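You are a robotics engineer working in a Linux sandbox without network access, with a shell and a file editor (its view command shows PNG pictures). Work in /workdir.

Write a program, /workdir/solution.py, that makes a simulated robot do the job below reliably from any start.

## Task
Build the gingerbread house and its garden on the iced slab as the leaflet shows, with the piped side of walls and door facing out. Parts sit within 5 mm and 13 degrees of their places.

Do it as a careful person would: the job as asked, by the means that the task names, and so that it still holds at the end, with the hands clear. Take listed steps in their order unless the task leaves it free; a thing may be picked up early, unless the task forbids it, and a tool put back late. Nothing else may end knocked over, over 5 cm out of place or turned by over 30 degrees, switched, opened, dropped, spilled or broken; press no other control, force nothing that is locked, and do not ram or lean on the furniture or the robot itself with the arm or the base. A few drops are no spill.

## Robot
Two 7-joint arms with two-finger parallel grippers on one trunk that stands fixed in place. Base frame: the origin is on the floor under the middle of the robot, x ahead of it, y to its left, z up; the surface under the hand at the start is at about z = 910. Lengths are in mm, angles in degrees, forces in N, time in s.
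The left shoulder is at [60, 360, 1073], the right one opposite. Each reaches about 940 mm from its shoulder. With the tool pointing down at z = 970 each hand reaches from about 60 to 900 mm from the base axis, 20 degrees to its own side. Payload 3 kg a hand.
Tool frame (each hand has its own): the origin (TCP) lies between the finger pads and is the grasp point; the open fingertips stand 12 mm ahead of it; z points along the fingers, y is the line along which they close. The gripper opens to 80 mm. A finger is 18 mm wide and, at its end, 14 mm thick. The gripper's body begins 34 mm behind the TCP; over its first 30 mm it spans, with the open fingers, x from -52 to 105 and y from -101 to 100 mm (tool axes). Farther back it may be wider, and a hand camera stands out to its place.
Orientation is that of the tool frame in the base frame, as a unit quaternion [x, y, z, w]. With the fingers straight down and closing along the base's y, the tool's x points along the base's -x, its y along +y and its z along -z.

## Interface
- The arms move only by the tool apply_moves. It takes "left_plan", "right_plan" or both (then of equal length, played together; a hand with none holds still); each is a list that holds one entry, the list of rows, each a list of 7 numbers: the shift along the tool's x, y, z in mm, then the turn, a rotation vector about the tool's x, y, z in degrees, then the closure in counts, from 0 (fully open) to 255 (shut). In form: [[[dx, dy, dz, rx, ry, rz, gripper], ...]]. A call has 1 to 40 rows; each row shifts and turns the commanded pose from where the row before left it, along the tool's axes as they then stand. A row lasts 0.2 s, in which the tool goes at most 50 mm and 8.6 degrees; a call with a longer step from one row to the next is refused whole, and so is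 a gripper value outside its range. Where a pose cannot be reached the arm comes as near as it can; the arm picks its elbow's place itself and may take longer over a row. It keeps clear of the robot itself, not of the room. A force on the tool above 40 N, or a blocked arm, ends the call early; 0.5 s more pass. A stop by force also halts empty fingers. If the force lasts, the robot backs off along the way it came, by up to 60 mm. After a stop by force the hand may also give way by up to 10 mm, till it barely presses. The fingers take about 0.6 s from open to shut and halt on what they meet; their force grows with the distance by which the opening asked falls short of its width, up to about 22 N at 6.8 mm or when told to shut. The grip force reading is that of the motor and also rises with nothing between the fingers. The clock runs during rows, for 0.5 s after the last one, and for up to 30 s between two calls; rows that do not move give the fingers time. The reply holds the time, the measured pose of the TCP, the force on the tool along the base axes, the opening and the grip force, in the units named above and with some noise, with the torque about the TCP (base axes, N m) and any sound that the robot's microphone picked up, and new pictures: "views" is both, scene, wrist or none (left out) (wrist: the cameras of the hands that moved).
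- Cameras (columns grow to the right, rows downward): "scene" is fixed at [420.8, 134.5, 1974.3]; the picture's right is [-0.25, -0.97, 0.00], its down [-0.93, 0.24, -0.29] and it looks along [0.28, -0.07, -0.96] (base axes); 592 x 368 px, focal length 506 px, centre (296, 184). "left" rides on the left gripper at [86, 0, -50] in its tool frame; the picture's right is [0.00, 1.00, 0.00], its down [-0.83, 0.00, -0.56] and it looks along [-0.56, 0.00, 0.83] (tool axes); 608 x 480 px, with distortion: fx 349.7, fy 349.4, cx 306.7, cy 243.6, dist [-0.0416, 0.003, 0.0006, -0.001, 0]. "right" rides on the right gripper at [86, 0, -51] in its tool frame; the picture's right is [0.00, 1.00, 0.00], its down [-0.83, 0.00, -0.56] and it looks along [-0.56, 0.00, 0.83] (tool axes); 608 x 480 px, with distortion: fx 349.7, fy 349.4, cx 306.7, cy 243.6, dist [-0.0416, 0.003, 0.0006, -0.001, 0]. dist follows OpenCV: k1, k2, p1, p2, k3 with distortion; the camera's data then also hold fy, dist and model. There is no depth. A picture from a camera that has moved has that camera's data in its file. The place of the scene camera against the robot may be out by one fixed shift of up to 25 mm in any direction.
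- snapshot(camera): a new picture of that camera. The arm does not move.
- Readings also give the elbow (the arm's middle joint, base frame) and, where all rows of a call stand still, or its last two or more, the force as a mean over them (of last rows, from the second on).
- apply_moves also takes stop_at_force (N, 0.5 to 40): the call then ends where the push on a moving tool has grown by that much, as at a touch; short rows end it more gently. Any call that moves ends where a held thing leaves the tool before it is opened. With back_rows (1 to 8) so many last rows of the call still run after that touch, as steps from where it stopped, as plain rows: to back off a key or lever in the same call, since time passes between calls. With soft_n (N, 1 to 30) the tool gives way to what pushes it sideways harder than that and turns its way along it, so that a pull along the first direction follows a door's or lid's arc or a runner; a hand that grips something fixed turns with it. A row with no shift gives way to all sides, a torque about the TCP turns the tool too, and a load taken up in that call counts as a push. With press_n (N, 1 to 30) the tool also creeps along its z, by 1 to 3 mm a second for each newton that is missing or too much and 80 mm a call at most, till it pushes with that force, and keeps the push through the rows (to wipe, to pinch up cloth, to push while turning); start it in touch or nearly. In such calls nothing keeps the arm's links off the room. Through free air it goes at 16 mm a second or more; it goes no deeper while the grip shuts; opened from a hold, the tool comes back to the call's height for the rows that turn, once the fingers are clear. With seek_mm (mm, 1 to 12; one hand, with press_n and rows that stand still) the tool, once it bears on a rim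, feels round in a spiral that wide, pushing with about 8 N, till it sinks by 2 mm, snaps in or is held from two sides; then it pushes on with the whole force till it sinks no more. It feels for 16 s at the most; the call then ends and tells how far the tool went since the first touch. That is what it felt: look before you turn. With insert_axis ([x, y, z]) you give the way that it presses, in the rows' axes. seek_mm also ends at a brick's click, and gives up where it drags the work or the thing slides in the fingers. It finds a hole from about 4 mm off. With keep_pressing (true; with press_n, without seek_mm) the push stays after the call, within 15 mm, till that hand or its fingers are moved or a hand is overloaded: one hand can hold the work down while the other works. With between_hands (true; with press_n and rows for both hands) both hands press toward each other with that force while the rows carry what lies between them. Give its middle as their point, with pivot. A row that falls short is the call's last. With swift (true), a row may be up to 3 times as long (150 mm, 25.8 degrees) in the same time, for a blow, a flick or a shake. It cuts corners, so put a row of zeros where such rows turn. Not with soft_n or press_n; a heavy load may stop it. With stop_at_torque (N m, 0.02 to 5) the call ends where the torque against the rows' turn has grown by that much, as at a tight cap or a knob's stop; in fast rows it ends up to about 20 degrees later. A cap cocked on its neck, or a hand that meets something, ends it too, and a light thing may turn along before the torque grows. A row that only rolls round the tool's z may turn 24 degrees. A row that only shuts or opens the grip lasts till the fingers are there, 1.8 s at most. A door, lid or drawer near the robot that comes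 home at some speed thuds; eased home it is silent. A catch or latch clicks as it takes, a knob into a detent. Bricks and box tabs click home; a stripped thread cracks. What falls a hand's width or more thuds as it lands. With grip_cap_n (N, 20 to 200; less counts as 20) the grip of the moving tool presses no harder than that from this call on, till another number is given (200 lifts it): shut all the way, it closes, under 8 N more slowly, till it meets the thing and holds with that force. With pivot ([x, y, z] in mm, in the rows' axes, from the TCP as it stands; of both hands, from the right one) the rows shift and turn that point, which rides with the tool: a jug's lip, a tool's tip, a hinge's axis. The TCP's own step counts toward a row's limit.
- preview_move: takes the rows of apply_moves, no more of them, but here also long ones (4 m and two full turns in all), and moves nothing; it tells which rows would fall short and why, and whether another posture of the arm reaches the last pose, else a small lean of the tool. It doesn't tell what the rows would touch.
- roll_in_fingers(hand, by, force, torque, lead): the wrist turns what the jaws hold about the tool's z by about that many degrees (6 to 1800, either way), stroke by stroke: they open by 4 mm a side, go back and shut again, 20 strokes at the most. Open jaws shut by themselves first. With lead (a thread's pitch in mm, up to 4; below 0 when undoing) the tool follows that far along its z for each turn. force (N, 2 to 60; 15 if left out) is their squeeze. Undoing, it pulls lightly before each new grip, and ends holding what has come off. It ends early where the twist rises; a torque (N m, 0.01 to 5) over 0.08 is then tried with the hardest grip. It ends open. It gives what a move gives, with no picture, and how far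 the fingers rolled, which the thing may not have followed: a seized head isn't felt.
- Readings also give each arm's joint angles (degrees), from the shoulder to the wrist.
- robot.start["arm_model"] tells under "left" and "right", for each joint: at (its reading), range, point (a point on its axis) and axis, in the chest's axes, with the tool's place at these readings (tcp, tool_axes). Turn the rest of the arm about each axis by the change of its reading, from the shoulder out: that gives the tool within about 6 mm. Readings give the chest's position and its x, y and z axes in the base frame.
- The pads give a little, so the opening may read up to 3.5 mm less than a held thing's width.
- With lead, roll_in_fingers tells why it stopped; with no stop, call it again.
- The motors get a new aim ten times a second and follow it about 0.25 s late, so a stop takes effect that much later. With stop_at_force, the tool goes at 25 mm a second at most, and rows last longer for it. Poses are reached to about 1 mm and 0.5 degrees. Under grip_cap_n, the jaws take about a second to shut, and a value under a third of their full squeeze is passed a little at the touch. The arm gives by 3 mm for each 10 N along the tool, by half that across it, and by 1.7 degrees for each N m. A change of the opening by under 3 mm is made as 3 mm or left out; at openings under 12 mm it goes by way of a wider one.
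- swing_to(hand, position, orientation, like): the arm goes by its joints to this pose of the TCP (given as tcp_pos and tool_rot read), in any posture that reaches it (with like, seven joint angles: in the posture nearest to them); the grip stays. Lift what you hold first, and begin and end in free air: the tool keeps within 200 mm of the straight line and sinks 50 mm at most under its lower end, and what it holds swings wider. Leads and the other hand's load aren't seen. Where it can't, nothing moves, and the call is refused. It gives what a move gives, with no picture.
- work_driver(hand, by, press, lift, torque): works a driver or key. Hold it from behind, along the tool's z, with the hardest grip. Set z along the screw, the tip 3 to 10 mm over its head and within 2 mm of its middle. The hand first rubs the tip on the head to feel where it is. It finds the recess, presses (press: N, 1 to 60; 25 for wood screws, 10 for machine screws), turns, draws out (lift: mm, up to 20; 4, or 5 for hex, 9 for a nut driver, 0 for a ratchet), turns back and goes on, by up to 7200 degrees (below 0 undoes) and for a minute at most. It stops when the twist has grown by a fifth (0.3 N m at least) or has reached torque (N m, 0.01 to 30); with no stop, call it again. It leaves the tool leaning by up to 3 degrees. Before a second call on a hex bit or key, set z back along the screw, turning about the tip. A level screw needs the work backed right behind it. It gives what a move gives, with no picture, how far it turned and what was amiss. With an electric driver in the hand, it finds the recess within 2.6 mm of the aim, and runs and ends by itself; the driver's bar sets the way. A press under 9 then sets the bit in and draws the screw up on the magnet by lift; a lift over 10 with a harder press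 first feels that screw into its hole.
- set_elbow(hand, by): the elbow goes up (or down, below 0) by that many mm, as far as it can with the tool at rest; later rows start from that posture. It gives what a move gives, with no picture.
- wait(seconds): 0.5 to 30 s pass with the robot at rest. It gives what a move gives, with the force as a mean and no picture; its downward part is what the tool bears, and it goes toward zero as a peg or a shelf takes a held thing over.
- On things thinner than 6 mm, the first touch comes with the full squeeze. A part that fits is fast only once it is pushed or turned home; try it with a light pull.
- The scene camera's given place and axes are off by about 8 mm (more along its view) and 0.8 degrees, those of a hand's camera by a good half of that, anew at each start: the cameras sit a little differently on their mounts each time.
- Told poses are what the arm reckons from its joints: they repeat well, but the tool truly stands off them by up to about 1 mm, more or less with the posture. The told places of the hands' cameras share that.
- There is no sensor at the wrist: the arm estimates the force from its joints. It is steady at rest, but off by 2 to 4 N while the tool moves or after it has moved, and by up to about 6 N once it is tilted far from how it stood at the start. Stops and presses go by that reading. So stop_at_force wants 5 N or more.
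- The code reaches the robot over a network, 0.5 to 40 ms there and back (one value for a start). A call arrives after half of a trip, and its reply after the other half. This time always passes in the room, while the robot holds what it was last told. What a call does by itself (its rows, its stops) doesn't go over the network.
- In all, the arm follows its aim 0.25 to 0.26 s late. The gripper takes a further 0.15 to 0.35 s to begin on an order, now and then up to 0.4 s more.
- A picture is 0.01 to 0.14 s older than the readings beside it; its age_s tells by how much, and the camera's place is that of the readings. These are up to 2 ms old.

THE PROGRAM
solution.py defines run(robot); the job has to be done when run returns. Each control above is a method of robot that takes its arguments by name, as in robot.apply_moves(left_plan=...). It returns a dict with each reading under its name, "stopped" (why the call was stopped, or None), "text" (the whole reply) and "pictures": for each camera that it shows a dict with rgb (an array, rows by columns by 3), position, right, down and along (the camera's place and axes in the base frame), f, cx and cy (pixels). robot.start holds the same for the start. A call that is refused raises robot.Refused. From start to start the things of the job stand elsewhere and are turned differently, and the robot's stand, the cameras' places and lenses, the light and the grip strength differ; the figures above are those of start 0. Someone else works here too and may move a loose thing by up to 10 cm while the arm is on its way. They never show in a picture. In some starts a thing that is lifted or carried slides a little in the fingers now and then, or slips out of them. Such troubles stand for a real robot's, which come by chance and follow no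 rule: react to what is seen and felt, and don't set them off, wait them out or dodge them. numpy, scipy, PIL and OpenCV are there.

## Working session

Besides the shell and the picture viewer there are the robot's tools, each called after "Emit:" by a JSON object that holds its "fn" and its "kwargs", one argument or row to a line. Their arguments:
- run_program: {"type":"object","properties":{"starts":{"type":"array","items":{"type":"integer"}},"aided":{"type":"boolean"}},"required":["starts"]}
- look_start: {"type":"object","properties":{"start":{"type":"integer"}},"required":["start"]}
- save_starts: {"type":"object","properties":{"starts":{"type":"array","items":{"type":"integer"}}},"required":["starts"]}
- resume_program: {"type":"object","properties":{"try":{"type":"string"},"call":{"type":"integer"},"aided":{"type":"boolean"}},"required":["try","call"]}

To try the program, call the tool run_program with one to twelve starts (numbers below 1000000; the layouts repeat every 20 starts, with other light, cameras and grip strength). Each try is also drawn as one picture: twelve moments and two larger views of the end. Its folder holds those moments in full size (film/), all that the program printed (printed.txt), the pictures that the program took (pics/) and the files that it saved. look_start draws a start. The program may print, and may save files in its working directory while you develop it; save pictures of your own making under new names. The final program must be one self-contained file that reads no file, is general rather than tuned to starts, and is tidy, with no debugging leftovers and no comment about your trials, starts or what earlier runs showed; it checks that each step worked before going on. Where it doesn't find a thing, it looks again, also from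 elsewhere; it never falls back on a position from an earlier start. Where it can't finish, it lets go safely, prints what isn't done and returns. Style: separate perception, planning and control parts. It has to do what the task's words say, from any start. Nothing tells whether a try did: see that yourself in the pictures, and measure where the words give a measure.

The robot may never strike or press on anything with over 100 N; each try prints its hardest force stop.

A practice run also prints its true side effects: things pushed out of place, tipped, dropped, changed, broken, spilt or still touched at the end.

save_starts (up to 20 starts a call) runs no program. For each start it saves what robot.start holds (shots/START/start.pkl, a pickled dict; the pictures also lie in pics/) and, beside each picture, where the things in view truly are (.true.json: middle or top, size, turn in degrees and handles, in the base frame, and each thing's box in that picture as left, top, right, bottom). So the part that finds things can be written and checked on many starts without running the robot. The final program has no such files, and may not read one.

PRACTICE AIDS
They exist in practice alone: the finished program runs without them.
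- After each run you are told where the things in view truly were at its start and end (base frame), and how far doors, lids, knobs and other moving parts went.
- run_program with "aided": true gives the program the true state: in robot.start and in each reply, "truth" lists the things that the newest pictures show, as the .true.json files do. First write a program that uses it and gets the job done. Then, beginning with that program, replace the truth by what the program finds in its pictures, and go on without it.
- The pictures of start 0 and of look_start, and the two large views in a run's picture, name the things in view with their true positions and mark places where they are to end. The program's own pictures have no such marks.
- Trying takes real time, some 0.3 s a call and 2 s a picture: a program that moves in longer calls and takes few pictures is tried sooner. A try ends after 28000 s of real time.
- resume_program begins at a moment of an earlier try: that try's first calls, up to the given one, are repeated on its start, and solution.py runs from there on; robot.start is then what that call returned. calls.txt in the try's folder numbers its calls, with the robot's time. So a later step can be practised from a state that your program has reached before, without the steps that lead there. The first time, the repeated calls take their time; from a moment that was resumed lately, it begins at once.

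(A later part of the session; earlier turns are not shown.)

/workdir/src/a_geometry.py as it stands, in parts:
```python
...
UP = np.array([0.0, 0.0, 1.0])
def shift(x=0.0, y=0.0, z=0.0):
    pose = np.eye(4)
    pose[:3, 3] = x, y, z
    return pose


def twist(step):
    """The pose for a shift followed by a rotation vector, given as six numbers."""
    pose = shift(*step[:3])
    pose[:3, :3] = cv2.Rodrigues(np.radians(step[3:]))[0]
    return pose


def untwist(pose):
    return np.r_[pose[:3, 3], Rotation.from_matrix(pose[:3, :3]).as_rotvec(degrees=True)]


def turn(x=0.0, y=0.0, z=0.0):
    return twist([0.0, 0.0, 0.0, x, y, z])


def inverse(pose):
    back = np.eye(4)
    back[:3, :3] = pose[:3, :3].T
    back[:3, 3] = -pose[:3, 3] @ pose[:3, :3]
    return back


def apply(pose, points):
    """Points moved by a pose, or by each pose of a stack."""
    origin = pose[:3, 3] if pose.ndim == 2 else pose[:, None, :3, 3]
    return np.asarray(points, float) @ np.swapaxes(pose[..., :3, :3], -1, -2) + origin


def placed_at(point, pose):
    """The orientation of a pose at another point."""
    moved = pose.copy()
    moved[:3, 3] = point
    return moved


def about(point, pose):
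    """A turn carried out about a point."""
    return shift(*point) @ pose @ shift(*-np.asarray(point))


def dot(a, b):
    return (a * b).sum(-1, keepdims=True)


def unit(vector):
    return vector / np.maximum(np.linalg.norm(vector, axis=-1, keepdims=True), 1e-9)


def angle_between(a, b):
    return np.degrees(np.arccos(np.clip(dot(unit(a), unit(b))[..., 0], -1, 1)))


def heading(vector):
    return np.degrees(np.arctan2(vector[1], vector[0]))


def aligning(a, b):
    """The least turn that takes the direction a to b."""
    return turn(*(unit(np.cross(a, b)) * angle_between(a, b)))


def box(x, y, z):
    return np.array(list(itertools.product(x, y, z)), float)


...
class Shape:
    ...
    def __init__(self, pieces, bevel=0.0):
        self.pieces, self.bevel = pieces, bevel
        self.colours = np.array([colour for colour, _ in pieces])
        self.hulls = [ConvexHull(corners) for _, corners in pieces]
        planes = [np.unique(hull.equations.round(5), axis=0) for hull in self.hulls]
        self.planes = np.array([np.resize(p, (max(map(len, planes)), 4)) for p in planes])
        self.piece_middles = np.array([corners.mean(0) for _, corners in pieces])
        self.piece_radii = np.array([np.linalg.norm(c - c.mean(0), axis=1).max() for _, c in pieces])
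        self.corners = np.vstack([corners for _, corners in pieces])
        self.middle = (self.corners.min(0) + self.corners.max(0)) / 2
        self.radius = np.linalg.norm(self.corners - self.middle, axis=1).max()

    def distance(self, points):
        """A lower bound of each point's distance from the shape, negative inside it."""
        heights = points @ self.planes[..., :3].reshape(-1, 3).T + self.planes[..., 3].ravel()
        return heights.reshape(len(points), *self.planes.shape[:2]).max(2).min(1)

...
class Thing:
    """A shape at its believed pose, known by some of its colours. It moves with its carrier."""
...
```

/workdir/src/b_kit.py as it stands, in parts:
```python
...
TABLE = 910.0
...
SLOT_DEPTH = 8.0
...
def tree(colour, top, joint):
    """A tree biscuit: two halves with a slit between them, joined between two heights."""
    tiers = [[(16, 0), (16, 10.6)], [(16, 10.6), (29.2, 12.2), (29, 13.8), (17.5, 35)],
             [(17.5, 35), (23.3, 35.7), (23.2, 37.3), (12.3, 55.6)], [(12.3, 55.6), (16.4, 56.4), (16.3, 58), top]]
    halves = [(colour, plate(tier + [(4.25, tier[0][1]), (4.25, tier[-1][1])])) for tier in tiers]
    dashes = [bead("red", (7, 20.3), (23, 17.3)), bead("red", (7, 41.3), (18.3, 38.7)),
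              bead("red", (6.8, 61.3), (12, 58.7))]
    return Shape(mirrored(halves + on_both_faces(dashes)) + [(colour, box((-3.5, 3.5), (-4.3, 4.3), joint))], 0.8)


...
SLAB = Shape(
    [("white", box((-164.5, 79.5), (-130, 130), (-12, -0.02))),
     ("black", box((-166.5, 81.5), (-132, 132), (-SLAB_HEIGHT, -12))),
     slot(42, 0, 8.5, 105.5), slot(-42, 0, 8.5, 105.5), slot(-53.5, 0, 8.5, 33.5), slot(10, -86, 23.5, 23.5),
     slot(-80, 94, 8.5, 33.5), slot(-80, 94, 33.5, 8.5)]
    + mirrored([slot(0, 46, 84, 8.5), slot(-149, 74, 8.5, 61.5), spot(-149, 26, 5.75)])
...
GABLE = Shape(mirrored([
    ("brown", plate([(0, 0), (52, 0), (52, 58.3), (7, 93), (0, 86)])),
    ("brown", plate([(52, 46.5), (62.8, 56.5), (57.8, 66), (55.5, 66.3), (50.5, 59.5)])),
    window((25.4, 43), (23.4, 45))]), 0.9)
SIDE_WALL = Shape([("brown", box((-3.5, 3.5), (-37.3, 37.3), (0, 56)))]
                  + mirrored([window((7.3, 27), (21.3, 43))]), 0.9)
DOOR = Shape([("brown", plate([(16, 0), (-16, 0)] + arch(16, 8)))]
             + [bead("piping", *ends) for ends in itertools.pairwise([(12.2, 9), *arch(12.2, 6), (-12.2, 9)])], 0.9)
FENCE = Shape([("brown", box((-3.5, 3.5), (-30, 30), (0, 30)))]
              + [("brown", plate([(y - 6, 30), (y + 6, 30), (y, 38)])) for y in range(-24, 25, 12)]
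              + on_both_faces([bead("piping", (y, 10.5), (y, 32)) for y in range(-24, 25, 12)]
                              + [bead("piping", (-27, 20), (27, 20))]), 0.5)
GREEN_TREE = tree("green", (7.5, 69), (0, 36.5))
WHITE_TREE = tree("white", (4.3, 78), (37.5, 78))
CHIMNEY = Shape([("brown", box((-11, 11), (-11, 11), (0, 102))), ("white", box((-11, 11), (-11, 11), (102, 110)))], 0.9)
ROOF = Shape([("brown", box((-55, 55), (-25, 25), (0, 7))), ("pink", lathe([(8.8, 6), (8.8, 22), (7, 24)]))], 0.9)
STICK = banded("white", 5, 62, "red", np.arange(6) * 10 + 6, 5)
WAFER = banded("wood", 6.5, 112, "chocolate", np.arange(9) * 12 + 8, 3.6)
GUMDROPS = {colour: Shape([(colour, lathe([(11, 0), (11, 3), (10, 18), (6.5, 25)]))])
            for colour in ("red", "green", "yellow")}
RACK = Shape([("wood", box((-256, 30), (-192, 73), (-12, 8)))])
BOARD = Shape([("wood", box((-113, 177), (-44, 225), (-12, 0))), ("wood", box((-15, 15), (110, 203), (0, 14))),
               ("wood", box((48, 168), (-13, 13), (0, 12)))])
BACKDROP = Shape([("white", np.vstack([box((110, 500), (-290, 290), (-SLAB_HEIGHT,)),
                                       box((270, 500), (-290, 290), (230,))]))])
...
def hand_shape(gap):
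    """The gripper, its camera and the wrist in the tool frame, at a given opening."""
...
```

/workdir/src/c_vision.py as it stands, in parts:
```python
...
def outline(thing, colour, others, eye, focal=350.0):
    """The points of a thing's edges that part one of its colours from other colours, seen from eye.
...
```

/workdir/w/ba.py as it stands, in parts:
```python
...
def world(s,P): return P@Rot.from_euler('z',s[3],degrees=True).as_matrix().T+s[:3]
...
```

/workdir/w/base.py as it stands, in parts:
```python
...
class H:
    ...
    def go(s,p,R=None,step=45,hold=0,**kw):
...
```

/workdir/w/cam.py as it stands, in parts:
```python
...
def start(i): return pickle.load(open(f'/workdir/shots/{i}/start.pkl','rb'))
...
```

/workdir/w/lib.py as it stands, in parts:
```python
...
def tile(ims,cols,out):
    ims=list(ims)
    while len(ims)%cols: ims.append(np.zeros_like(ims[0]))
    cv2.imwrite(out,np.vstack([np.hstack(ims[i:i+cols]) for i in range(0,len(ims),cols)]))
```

View /workdir/w/a.png

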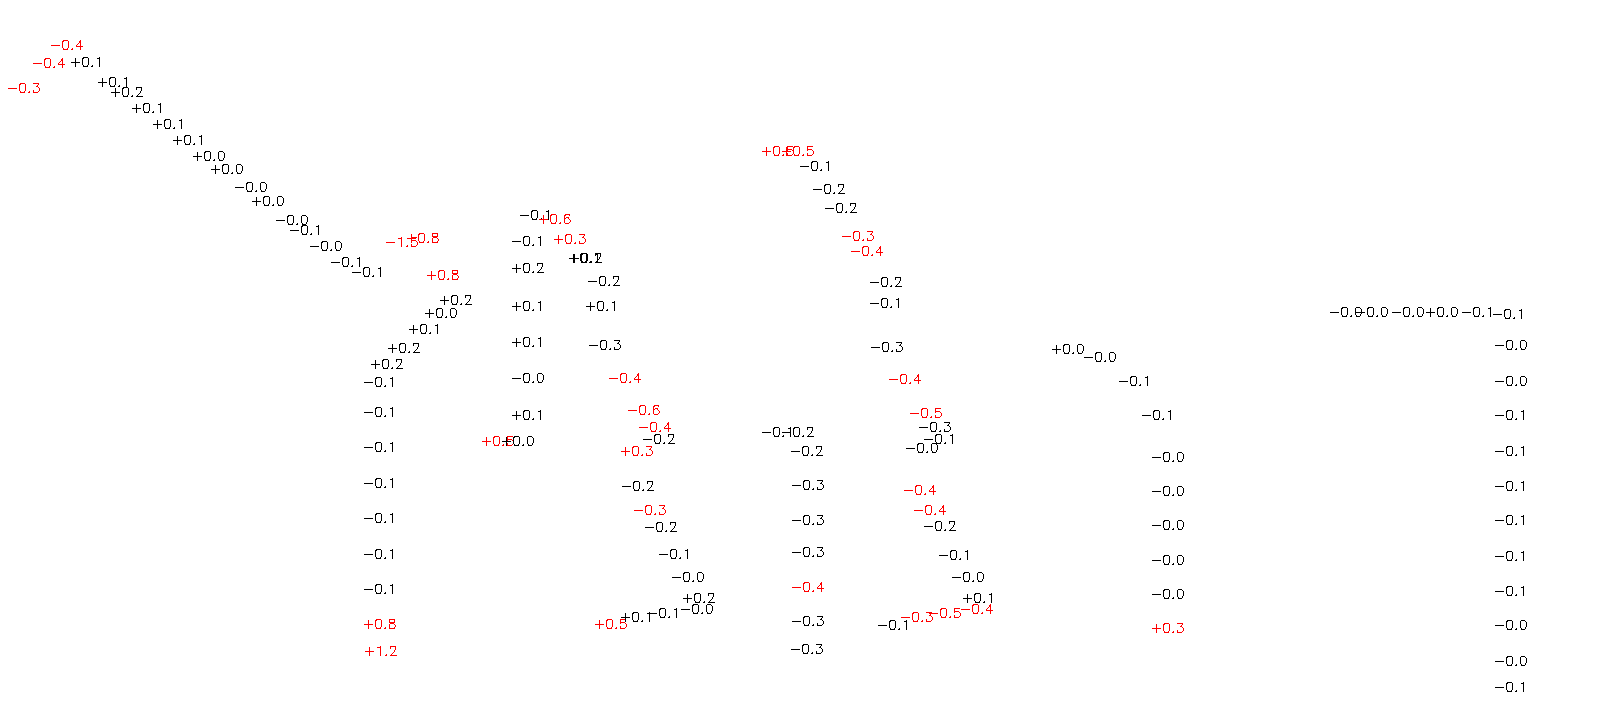

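```bash
cd /workdir; python - <<'E'
s=open('src/b_kit.py').read()
s=s.replace('[(52, 46.5), (62.8, 56.5), (57.8, 66), (55.5, 66.3), (50.5, 59.5)]','[(52, 46.3), (63, 56.7), (59, 65.4), (57.6, 65.7), (52, 58.3)]')
s=s.replace('(7, 93), (0, 86)]','(7.2, 93), (0, 85.6)]')
s=s.replace('(29, 13.8), (17.5, 35)],','(29, 13.8), (17.1, 35)],').replace('[(17.5, 35), (23.3, 35.7), (23.2, 37.3), (12.3, 55.6)]','[(17.1, 35), (23.1, 35.7), (22.6, 37.3), (12.1, 55.6)]').replace('[(12.3, 55.6), (16.4','[(12.1, 55.6), (16.4')
s+='''@dataclass(frozen=True, eq=False)
class Grip:
    """A way to hold a part: the tool's pose in the part's frame."""
    pose: np.ndarray
    width: float
    cost: float


@dataclass(frozen=True, eq=False)
class Kind:
    """What is known of a sort of part: its looks, its symmetries, how it is held and how it may lie."""
    shape: Shape
    colours: tuple
    symmetries: np.ndarray
    grips: list
    rests: list


def pinches(closing, width, points, tilts, backs=(0,), cost=0.0, towards=-UP):
    """Grips at points, coming from a direction tilted about the closing line, the TCP a little back."""
    grips = []
    for (rank, point), tilt, back, flip in itertools.product(enumerate(points), tilts, backs, (1, -1)):
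        y, z = flip * np.asarray(closing, float), apply(turn(*np.multiply(closing, tilt)), towards)
        pose = shift(*(point - back * z))
        pose[:3, :3] = np.c_[np.cross(y, z), y, z]
        grips.append(Grip(pose, width, cost + 0.3 * rank + (tilt / 35) ** 2 + back / 5))
    return grips


def spins(count):
    return np.array([turn(z=360 * k / count) for k in range(count)])


def rod_symmetries(length):
    return np.concatenate([spins(24), spins(24) @ about((0, 0, length / 2), turn(y=180))])


def by_faces(points):
    return pinches((1, 0, 0), 7, points, range(-45, 46, 15))


def by_edges(width, points):
    return pinches((0, 1, 0), width, points, range(-60, 61, 10), cost=1.0)


FLAT_RESTS = [turn(), turn(y=90), turn(y=-90)]
GABLES = Kind(GABLE, ("brown", "piping"), spins(1), by_faces([(0, 0, 72), (0, 0, 78)]), FLAT_RESTS)
SIDE_WALLS = Kind(SIDE_WALL, ("brown", "piping"), spins(1), by_faces([(0, 0, 43), (0, 0, 48)]), FLAT_RESTS)
DOORS = Kind(DOOR, ("brown", "piping"), spins(1),
             by_edges(32, [(x, 0, z) for x in (-2, -4, -6) for z in (27, 31)]), FLAT_RESTS)
FENCES = Kind(FENCE, ("brown", "piping"), spins(2),
              by_faces([(0, 0, 27)]) + by_edges(60, [(0, 0, 24), (0, 0, 28)]), FLAT_RESTS[:2])
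GREEN_TREES = Kind(GREEN_TREE, ("green", "red"), spins(2), by_faces([(0, 0, 54), (0, 0, 60)]), FLAT_RESTS[:2])
WHITE_TREES = Kind(WHITE_TREE, ("white", "red"), spins(2), by_faces([(0, 16, 54), (0, 16, 59), (0, 0, 68)]),
                   FLAT_RESTS[:2])
CHIMNEYS = Kind(CHIMNEY, ("brown",), spins(4), pinches((0, 1, 0), 22, [(0, 0, 92), (0, 0, 100)], range(0, 61, 15)),
                [turn(), turn(y=90)])
ROOFS = Kind(ROOF, ("brown", "pink"), spins(2),
             [grip for spin in spins(12)[:6] for grip in
              pinches(spin[:3, 1], 17.6, [(0, 0, 17)], range(-45, 46, 15), backs=(4, 7))], [turn()])
STICKS = Kind(STICK, ("red",), rod_symmetries(62), pinches((0, 1, 0), 10, [(0, 0, 49), (0, 0, 55)], range(0, 61, 15)),
              [turn(), turn(y=90)])
WAFERS = Kind(WAFER, ("chocolate", "wood"), rod_symmetries(112),
              pinches((0, 1, 0), 13, [(0, 0, z) for z in (56, 44, 68)], range(0, 46, 15), backs=(7.5, 9),
                      towards=(1, 0, 0)), [turn(y=90)])
GUMDROP_KINDS = {colour: Kind(shape, (colour,), spins(24),
                              pinches((0, 1, 0), 21, [(0, 0, 13)], range(0, 71, 10), backs=(5, 8)),
                              [turn(), turn(y=95), turn(y=180)]) for colour, shape in GUMDROPS.items()}


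class Part(Thing):
    """A part of the kit: where the kit holds it, where it belongs on the slab and how it gets there.

    On its way in it is lined up at each of the stages, given as offsets from its seat.
    """

    def __init__(self, name, kind, tray, home, seat, stages=((0, 0, SLOT_DEPTH + 3),)):
        super().__init__(name, kind.shape, kind.colours)
        self.kind, self.tray, self.home = kind, tray, home
        self.seat, self.stages = shift(z=-SLOT_DEPTH) @ seat, np.array(stages, float)


class World:
    """Everything on the table, with the parts in the order of the leaflet's steps."""

    def __init__(self):
        self.slab = Thing("slab", SLAB, ("dark",))
        self.backdrop = Thing("leaflet", BACKDROP)
        self.rack = rack = Thing("rack", RACK, ("wood",))
        self.board = board = Thing("board", BOARD, ("wood",))
        between_gables, over_tree = ((0, 0, 70), (0, 0, 11)), ((0, 0, 73), (0, 0, 11))
        self.parts = [
            Part("plain gable", GABLES, rack, shift(), shift(42) @ turn(z=180)),
            Part("star gable", GABLES, rack, shift(-45), shift(-42)),
            Part("left side wall", SIDE_WALLS, rack, shift(-90), shift(0, 46) @ turn(z=-90), between_gables),
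            Part("right side wall", SIDE_WALLS, rack, shift(-135), shift(0, -46) @ turn(z=90), between_gables),
            Part("chimney", CHIMNEYS, board, shift(), shift(10, -86)),
            Part("door", DOORS, rack, shift(-150, -135), shift(-53.5), ((-10, 0, 13), (0, 0, 11))),
            Part("right roof panel", ROOFS, board, shift(108, 90, 10), shift(0, -32.2, 73.6) @ turn(x=37.6), ((0, 0, 14),)),
            Part("left roof panel", ROOFS, board, shift(108, 175, 10), shift(0, 32.2, 73.6) @ turn(x=-37.6), ((0, 0, 14),)),
            Part("wafer roll", WAFERS, board, None, shift(-56, 0, 94.8) @ turn(y=90), ((0, 0, 14),)),
            Part("green tree", GREEN_TREES, rack, shift(0, -135), shift(-80, 94)),
            Part("white tree", WHITE_TREES, rack, shift(-75, -135), shift(-80, 94) @ turn(z=90), over_tree),
            *[Part(f"{colour} gumdrop", GUMDROP_KINDS[colour], board, None, shift(-97, y))
              for colour, y in (("red", -40), ("green", -75), ("yellow", -110))],
            Part("right fence", FENCES, rack, shift(-225), shift(-149, -74)),
            Part("left fence", FENCES, rack, shift(-180), shift(-149, 74)),
            Part("left stick", STICKS, board, shift(0, 180), shift(-149, 26)),
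            Part("right stick", STICKS, board, shift(0, 130), shift(-149, -26))]

    def scene(self, *left_out):
        things = [self.slab, self.rack, self.board, *self.parts]
        return [thing for thing in things if thing.known and thing not in left_out]

    def load(self, carrier):
        return [part for part in self.parts if part.carrier is carrier]


'''
open('src/b_kit.py','w').write(s)
E
cat > src/d_planning.py <<'E'
# --------------------------------------------------------------------------------------------
# Planning: reach, clearance, routes, viewpoints and grasps
# --------------------------------------------------------------------------------------------

DOWN = turn(y=180)
FULL_REACH = 712.0
UPPER_ARM, FOREARM, WRIST_OFFSET, WRIST_TO_TCP = 326.6, 392.8, 88.0, 207.0
HAND_BALLS = np.array([(0, y, -70, 45) for y in (-68, -23, 23, 68)]
                      + [(88, 0, -70, 32), (0, 0, -15, 45), (0, 0, -140, 55), (0, 0, -215, 62)], float)
UNDERSIDE = unit(box((-1, 0, 1), (-1, 0, 1), (-1,)))


class Posture:
    """How an arm stands, elbow up, for each of a stack of tool poses."""

    def __init__(self, shoulder, poses):
        self.poses = poses = np.reshape(poses, (-1, 4, 4))
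        axis = poses[:, :3, 2]
        forearm = unit(poses[:, :3, 3] - WRIST_TO_TCP * axis - shoulder)
        for _ in range(4):
            outwards = unit(forearm - axis * dot(forearm, axis))
            wrist = poses[:, :3, 3] - WRIST_TO_TCP * axis - WRIST_OFFSET * outwards
            along, span = unit(wrist - shoulder), np.linalg.norm(wrist - shoulder, axis=1, keepdims=True)
            above, length = unit(UP - along * along[:, 2:]), np.clip(span, 200, UPPER_ARM + FOREARM - 1)
            ahead = (UPPER_ARM ** 2 - FOREARM ** 2 + length ** 2) / (2 * length)
            rise = np.sqrt(UPPER_ARM ** 2 - ahead ** 2)
            slope = np.arctan2(rise, length - ahead) + np.radians(12.1)
            forearm = along * np.cos(slope) - above * np.sin(slope)
        elbow = shoulder + ahead * along + rise * above
        self.reach, self.bend = span[:, 0], angle_between(forearm, axis)
        self.swivel = angle_between(np.cross(forearm, axis), np.cross(above, along))
        roll = np.degrees(np.arctan2(dot(outwards, poses[:, :3, 1]), -dot(outwards, poses[:, :3, 0])))[:, 0]
        self.roll = (225 - roll) % 360 - 225
        self.links = np.stack([elbow + (wrist - elbow) * share for share in np.linspace(0, 1, 6)], 1)

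    @property
    def strain(self):
        """Zero for an easy pose, growing towards the joints' ends, and infinite beyond them."""
        shares = np.array([(self.reach - 680) / (FULL_REACH - 680), (400 - self.reach) / 100, (45 - self.bend) / 27,
                           (self.bend - 140) / 25, (self.swivel - 60) / 50, (np.abs(self.roll + 45) - 120) / 35])
        return np.where(shares.max(0) > 1, np.inf, 2 * (np.maximum(shares, 0) ** 2).sum(0))

    @property
    def underside(self):
        return (self.links[:, 3:, None] + 70 * UNDERSIDE).reshape(len(self.poses), -1, 3)

    def balls(self):
        """Centres and radii of balls that cover the arm."""
        centres = np.concatenate([self.links, apply(self.poses, HAND_BALLS[:, :3])], 1)
        return centres, np.r_[np.full(self.links.shape[1], 75), HAND_BALLS[:, 3]]

    def room_from(self, other):
        """For each pose, the distance to the nearest part of another arm's postures."""
        (mine, radii), (theirs, _) = self.balls(), other.balls()
        distances = np.linalg.norm(mine[:, None, :, None] - theirs[None, :, None], axis=-1)
        return (distances - radii[:, None] - radii).min((1, 2, 3))


class HeightMap:
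    """The heights that a travelling hand has to stay above: the things' tops with a margin."""

    CELL, CORNER, SIZE = 4.0, np.array([0.0, -900.0]), (350, 450)

    def __init__(self, things, margin, lowest):
        tops = np.full(self.SIZE, -np.inf, np.float32)
        for thing in things:
            points = apply(thing.pose, thing.shape.cloud)
            np.maximum.at(tops, self.cells(points), points[:, 2])
        width = 2 * round(margin / self.CELL) + 1
        grown = cv2.dilate(tops, cv2.getStructuringElement(cv2.MORPH_ELLIPSE, (width, width)))
        self.heights = np.maximum(grown + margin, lowest)

    def cells(self, points):
        cells = np.clip(((points[..., :2] - self.CORNER) / self.CELL).astype(int), 0, np.subtract(self.SIZE, 1))
        return cells[..., 0], cells[..., 1]

    def lift(self, posture, points):
        """How far each pose has to rise for the arm, and points that ride on the tool, to be clear."""
        points = np.concatenate([apply(posture.poses, points), posture.underside], 1)
        return np.maximum((self.heights[self.cells(points)] - points[..., 2]).max(1), 0)


def hand_points(gap):
    cloud = hand_shape(10 * int(np.ceil(gap / 10))).cloud
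    return cloud[cloud[:, 2] > -112]


def stride(a, b):
    """The length of a move, with a degree counted as five millimetres."""
    step = untwist(inverse(a) @ b)
    return max(np.linalg.norm(step[:3]), 5 * np.linalg.norm(step[3:]))


def blend(a, b, share):
    return a @ twist(share * untwist(inverse(a) @ b))


def glide(shoulder, start, end):
    """Close poses from start to end in a straight line, rolling the way that the wrist can follow."""
    tilt = aligning(start[:3, 2], end[:3, 2])
    roll = untwist(inverse(tilt @ start) @ end)[5]
    paths = []
    for way in (roll, roll - np.copysign(360, roll)):
        shares = np.linspace(0, 1, int(max(stride(start, end), 5 * abs(way)) / 12) + 2)
        paths.append(np.array([placed_at(start[:3, 3] + share * (end - start)[:3, 3],
                                         twist(share * untwist(tilt)) @ start @ turn(z=share * way)) for share in shares]))
    return min(paths, key=lambda path: np.abs(np.diff(Posture(shoulder, path).roll)).max() > 180)


def eased(shoulder, path):
    """The path with the tool leaning outwards wherever the arm would not reach otherwise."""
    path = path.copy()
    for _ in range(40):
        for k in np.nonzero(Posture(shoulder, path).reach > FULL_REACH + 1)[0]:
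            axis = unit(np.cross(path[k, :3, 3] - shoulder, UP))
            path[k] = about(path[k, :3, 3], turn(*axis)) @ path[k]
    return path


def route(shoulder, start, end, points, heights):
    """A path that rises as far as needed, crosses over all that is in the way, and comes down."""
    path = glide(shoulder, start, end)
    for _ in range(3):
        levels = path[:, 2, 3] + heights.lift(Posture(shoulder, eased(shoulder, path)), points)
        path[:, 2, 3] = np.minimum(np.maximum.accumulate(levels), np.maximum.accumulate(levels[::-1])[::-1])
        steps = np.arange(len(path))
        path[:, 2, 3] = (path[:, 2, 3] - 12 * np.abs(steps[:, None] - steps)).max(1)
    rise, descent = glide(shoulder, start, path[0]), glide(shoulder, path[-1], end)
    return np.concatenate([[start], eased(shoulder, np.concatenate([rise[1:-1], path, descent[1:-1]])), [end]])


class Viewpoints:
    """The poses from which an arm's camera can look at a point, clear of the scene and the other arm."""

    def __init__(self, shoulder, point, distances, heights, other=None):
        grid = np.array(list(itertools.product(range(-180, 180, 15), range(25, 100, 10), distances, (0, -14, 14))))
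        azimuth, depression = np.radians(grid[:, :2].T)
        sights = np.c_[np.cos(depression) * np.cos(azimuth), np.cos(depression) * np.sin(azimuth), -np.sin(depression)]
        eyes = point - grid[:, 2:3] * sights
        poses = np.tile(np.eye(4), (len(grid), 1, 1))
        poses[:, :3, :3] = Rotation.from_euler("ZY", np.c_[grid[:, 0], 124 + grid[:, 1] + grid[:, 3]], True).as_matrix()
        poses[:, :3, 3] = eyes - poses[:, :3, :3] @ CAMERA_IN_TOOL[:3, 3]
        costs = Posture(shoulder, poses).strain + np.abs(grid[:, 3]) / 20
        keep = np.nonzero(np.isfinite(costs))[0]
        posture = Posture(shoulder, poses[keep])
        free = heights.lift(posture, hand_points(80)[::3]) <= 0
        keep = keep[free if other is None else free & (posture.room_from(other) > 35)]
        self.point, self.poses, self.eyes, self.costs = point, poses[keep], eyes[keep], costs[keep]

    def nearest(self, azimuth, depression):
        """The pose that looks most nearly in the given direction."""
        wish = apply(turn(z=azimuth) @ turn(y=depression), (1, 0, 0))
        askew = (np.degrees(np.arctan2(-self.poses[:, 0, 1], self.poses[:, 1, 1])) - azimuth + 180) % 360 - 180
        return self.poses[np.argmin(self.costs + angle_between(self.point - self.eyes, wish) / 6 + np.abs(askew) / 30)]

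    def best_for(self, thing, others, eyes, start):
        """The pose whose picture, added to those from other eyes, tells most about a thing's pose."""
        known = np.diag(np.array([5, 5, 5, 8, 8, 8]) ** -2.0) + sum(information(thing, others, eye) for eye in eyes)
        costs = self.costs + np.array([stride(start, pose) for pose in self.poses]) / 500
        lever = np.r_[1, 1, 1, np.full(3, np.radians(thing.shape.radius))] ** 2
        tried = []
        for k in np.argsort(costs):
            if len(tried) < 30 and all(np.linalg.norm(self.eyes[k] - self.eyes[j]) > 70 for _, j in tried):
                doubt = np.sqrt(np.diag(np.linalg.inv(known + information(thing, others, self.eyes[k]))) @ lever)
                tried.append((6 * np.log(doubt) + costs[k], k))
        return self.poses[min(tried)[1]]


def information(thing, others, eye):
    """The normal matrix that a picture from eye would add to the fit of a thing's pose."""
    total = np.zeros((6, 6))
    for colour in thing.colours:
        local, across = outline(thing, colour, others, eye)
        pull = across / dot(across, across)
        slopes = np.c_[pull, np.radians(np.cross(local - thing.shape.middle, pull))]
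        total += slopes.T @ slopes
    return total


class Surroundings:
    """The things near a point, for exact checks of a hand's clearance."""

    def __init__(self, things, point, backdrop):
        clouds = np.vstack([apply(thing.pose, thing.shape.cloud) for thing in things])
        self.points = clouds[np.linalg.norm(clouds - point, axis=1) < 260]
        self.trays = [thing for thing in things if not isinstance(thing, Part)]
        self.backdrop, self.heights = backdrop, HeightMap(things, 10, TABLE + 20)

    def room(self, pose, gap, points=None):
        """The hand's distance from the surroundings or from given points, counted up to 8 mm."""
        hand = hand_shape(gap)
        local = apply(inverse(pose), self.points if points is None else points)
        near = ((local[:, None] > hand.bounds[:, 0] - 8) & (local[:, None] < hand.bounds[:, 1] + 8)).all(2).any(1)
        corners = apply(pose, hand.corners)
        return min(hand.distance(local[near]).min(initial=8.0), corners[:, 2].min() - TABLE,
                   *[tray.shape.distance(apply(inverse(tray.pose), corners)).min() for tray in self.trays])

    def intrusion(self, pose):
        corners = apply(inverse(self.backdrop.pose) @ pose, hand_shape(40).corners)
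        return max(0.0, -self.backdrop.shape.distance(corners).min())


@dataclass
class Hold:
    """A part's pose, the tool's pose on it and the opening with which the fingers come or go."""
    cost: float
    part: np.ndarray = None
    tool: np.ndarray = None
    gap: int = 80


@dataclass
class Transfer:
    arm: object
    grip: Grip
    pick: Hold
    put: Hold

    @property
    def cost(self):
        return self.grip.cost + self.pick.cost + self.put.cost


def best_hold(shoulder, part, grip, poses, costs, around, limit):
    """Of the poses that a part may have, the one at which a grip is easiest and has most room."""
    best = Hold(limit)
    for k in np.argsort(costs):
        if not costs[k] < best.cost:
            break
        tool = poses[k] @ grip.pose
        if around.heights.lift(Posture(shoulder, tool), np.zeros((0, 3)))[0] > 0:
            continue
        cost, own_points = costs[k] + around.intrusion(tool) / 10, apply(poses[k], part.shape.cloud)
        ways = [move for step in (15, 35, 60) for move in (tool @ shift(z=-step), shift(z=step) @ tool)]
        for play in (9, 6, 3.5):
            gap = min(80, round(grip.width + 2 * play))
            allowed = 6 / (best.cost - cost - (9 - play) / 6 + 1) if np.isfinite(best.cost) else 0
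            room = min(around.room(tool, gap), 2 * around.room(tool, gap, own_points))
            for way in ways:
                room = min(room, around.room(way, gap)) if room > max(allowed, 1) else room
            total = cost + (9 - play) / 6 + max(6 / max(room, 0.1) - 1, 0)
            if room > 1 and total < best.cost:
                best = Hold(total, poses[k], tool, gap)
    return best


def hold_costs(shoulder, poses, grip):
    tools = poses @ grip.pose
    return np.maximum(Posture(shoulder, tools).strain, Posture(shoulder, shift(z=20) @ tools).strain)


def plan_transfer(arms, part, goals, goal_costs, world, limit=30.0):
    """The arm and grip that take a part most easily from where it is to one of the goal poses."""
    things, starts = world.scene(part), level(part) @ part.kind.symmetries
    here = Surroundings(things, part.middle, world.backdrop)
    there = Surroundings(things, goals[:, :3, 3].mean(0), world.backdrop)
    options = []
    for arm, grip in itertools.product(arms, part.kind.grips):
        picks, puts = hold_costs(arm.shoulder, starts, grip), hold_costs(arm.shoulder, goals, grip) + goal_costs
        options.append((grip.cost + picks.min() + puts.min(), arm, grip, picks, puts))
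    best = None
    for bound, arm, grip, picks, puts in sorted(options, key=lambda option: option[0]):
        if bound >= limit:
            break
        put = best_hold(arm.shoulder, part, grip, goals, puts, there, limit - grip.cost - picks.min())
        if put.tool is not None:
            pick = best_hold(arm.shoulder, part, grip, starts, picks, here, limit - grip.cost - put.cost)
            if pick.tool is not None:
                best = Transfer(arm, grip, pick, put)
                limit = best.cost - 0.2
    return best


def level(part):
    """A part's pose; a round one is turned about its own axis so that its y axis lies level."""
    pose = part.pose
    if len(part.kind.symmetries) < 12:
        return pose
    return pose @ turn(z=heading(pose[2, :2]))


E
python - <<'E'
s=open('/workdir/src/a_geometry.py').read()
s=s.replace("""        self.corners = np.vstack([corners for _, corners in pieces])
""","""        self.bounds = np.array([(corners.min(0), corners.max(0)) for _, corners in pieces])
        self.corners = np.vstack([corners for _, corners in pieces])
""")
s=s.replace("heights.reshape(len(points), *self.planes.shape[:2]).max(2).min(1)","heights.reshape(len(points), *self.planes.shape[:2]).max(2).min(1)")
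open('/workdir/src/a_geometry.py','w').write(s)
E
cd w; cat > t8.py <<'E'
from lib import *
P=[p for p in load('../runs/005_start19/v*.pkl')+load('../runs/006_start19/v*.pkl')]
for p in P[::3]:
    pose=shift(*p['tcp']);pose[:3,:3]=Rotation.from_quat(p['quat']).as_matrix()
    o=[]
    for y in (360,-360):
        q=Posture(np.array([60,y,1073.]),pose);o.append(np.r_[q.reach,q.swivel,q.bend,q.roll].round())
    print(np.round(p['q']),*o)
E
python t8.py
```

```text
[29. 22. 12. 81. -5. 77. 41.] [640.   0.  77.  39.] [577.   0.  72. -30.]
[ -1.  23.  29.  97.  10.  54. -70.] [591.  23.  56. -78.] [ 707.   16.   96. -128.]
[ 24.   6.  14. 114.  -9.  46.  24.] [521.   7.  45.  23.] [523.  16.  54. -66.]
[ 25.  49.  15.  54. -12.  78.  17.] [699.   0.  78.  13.] [643.   0.  67. -45.]
[ 19.  16.  18. 107.  -6.  58.  20.] [550.   0.  57.  16.] [549.   0.  57. -56.]
[ -2.  -7.   9. 138.  -9.  29.  22.] [413.  11.  30.  23.] [724.  16.  72. -50.]
[  9.  22.   8.  97. -17.  42.  34.] [588.  13.  42.  31.] [747.  12.  69. -35.]
[  0.  17.  12. 102.   7.  49. -38.] [573.  12.  49. -41.] [808.  16.  89. -90.]
[-11.  -4.  13. 127.   8.  56. -85.] [464.   7.  56. -84.] [ 807.    4.   93. -137.]
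[  -0.   33.   22.   69.   -9.   86. -152.] [ 671.    2.   85. -158.] [ 823.    3.   97. -211.]
[ 10.  24.  20.  82. -10.  85. -14.] [692.   9.  85.  79.] [638.   3.  84.  18.]
[   0.   30.   28.   76.  -14.   78. -106.] [ 751.    0.   93. -190.] [655.   0.  77. 114.]
[ 10.  -6.  18. 129.  -0.  42.   8.] [600.  17.  62.  74.] [456.   3.  42. -10.]
[-26.  27.  22.  95.  19.  55. -87.] [987.  22.  98. 121.] [599.  30.  59.  93.]
[-21.   2.  10. 119.  -4.  54.  31.] [917.   2.  81.  17.] [500.   4.  54. -31.]
[ 33. -31. -18. 124.  31.  75. -78.] [ 819.   29.  140. -224.] [484.  41.  82.  86.]
[ 38. -25. -10. 132.  38.  57. -79.] [ 698.   26.  127. -223.] [445.  43.  60.  82.]
[ -7.  16.  56. 102. -14.  70.  53.] [570.   0.  68.  44.] [501.   0.  65. -34.]
[ -29.   52.   58.   77. -162.   20.  -59.] [780.  90.  51. -83.] [662. 177.  14.   2.]
```

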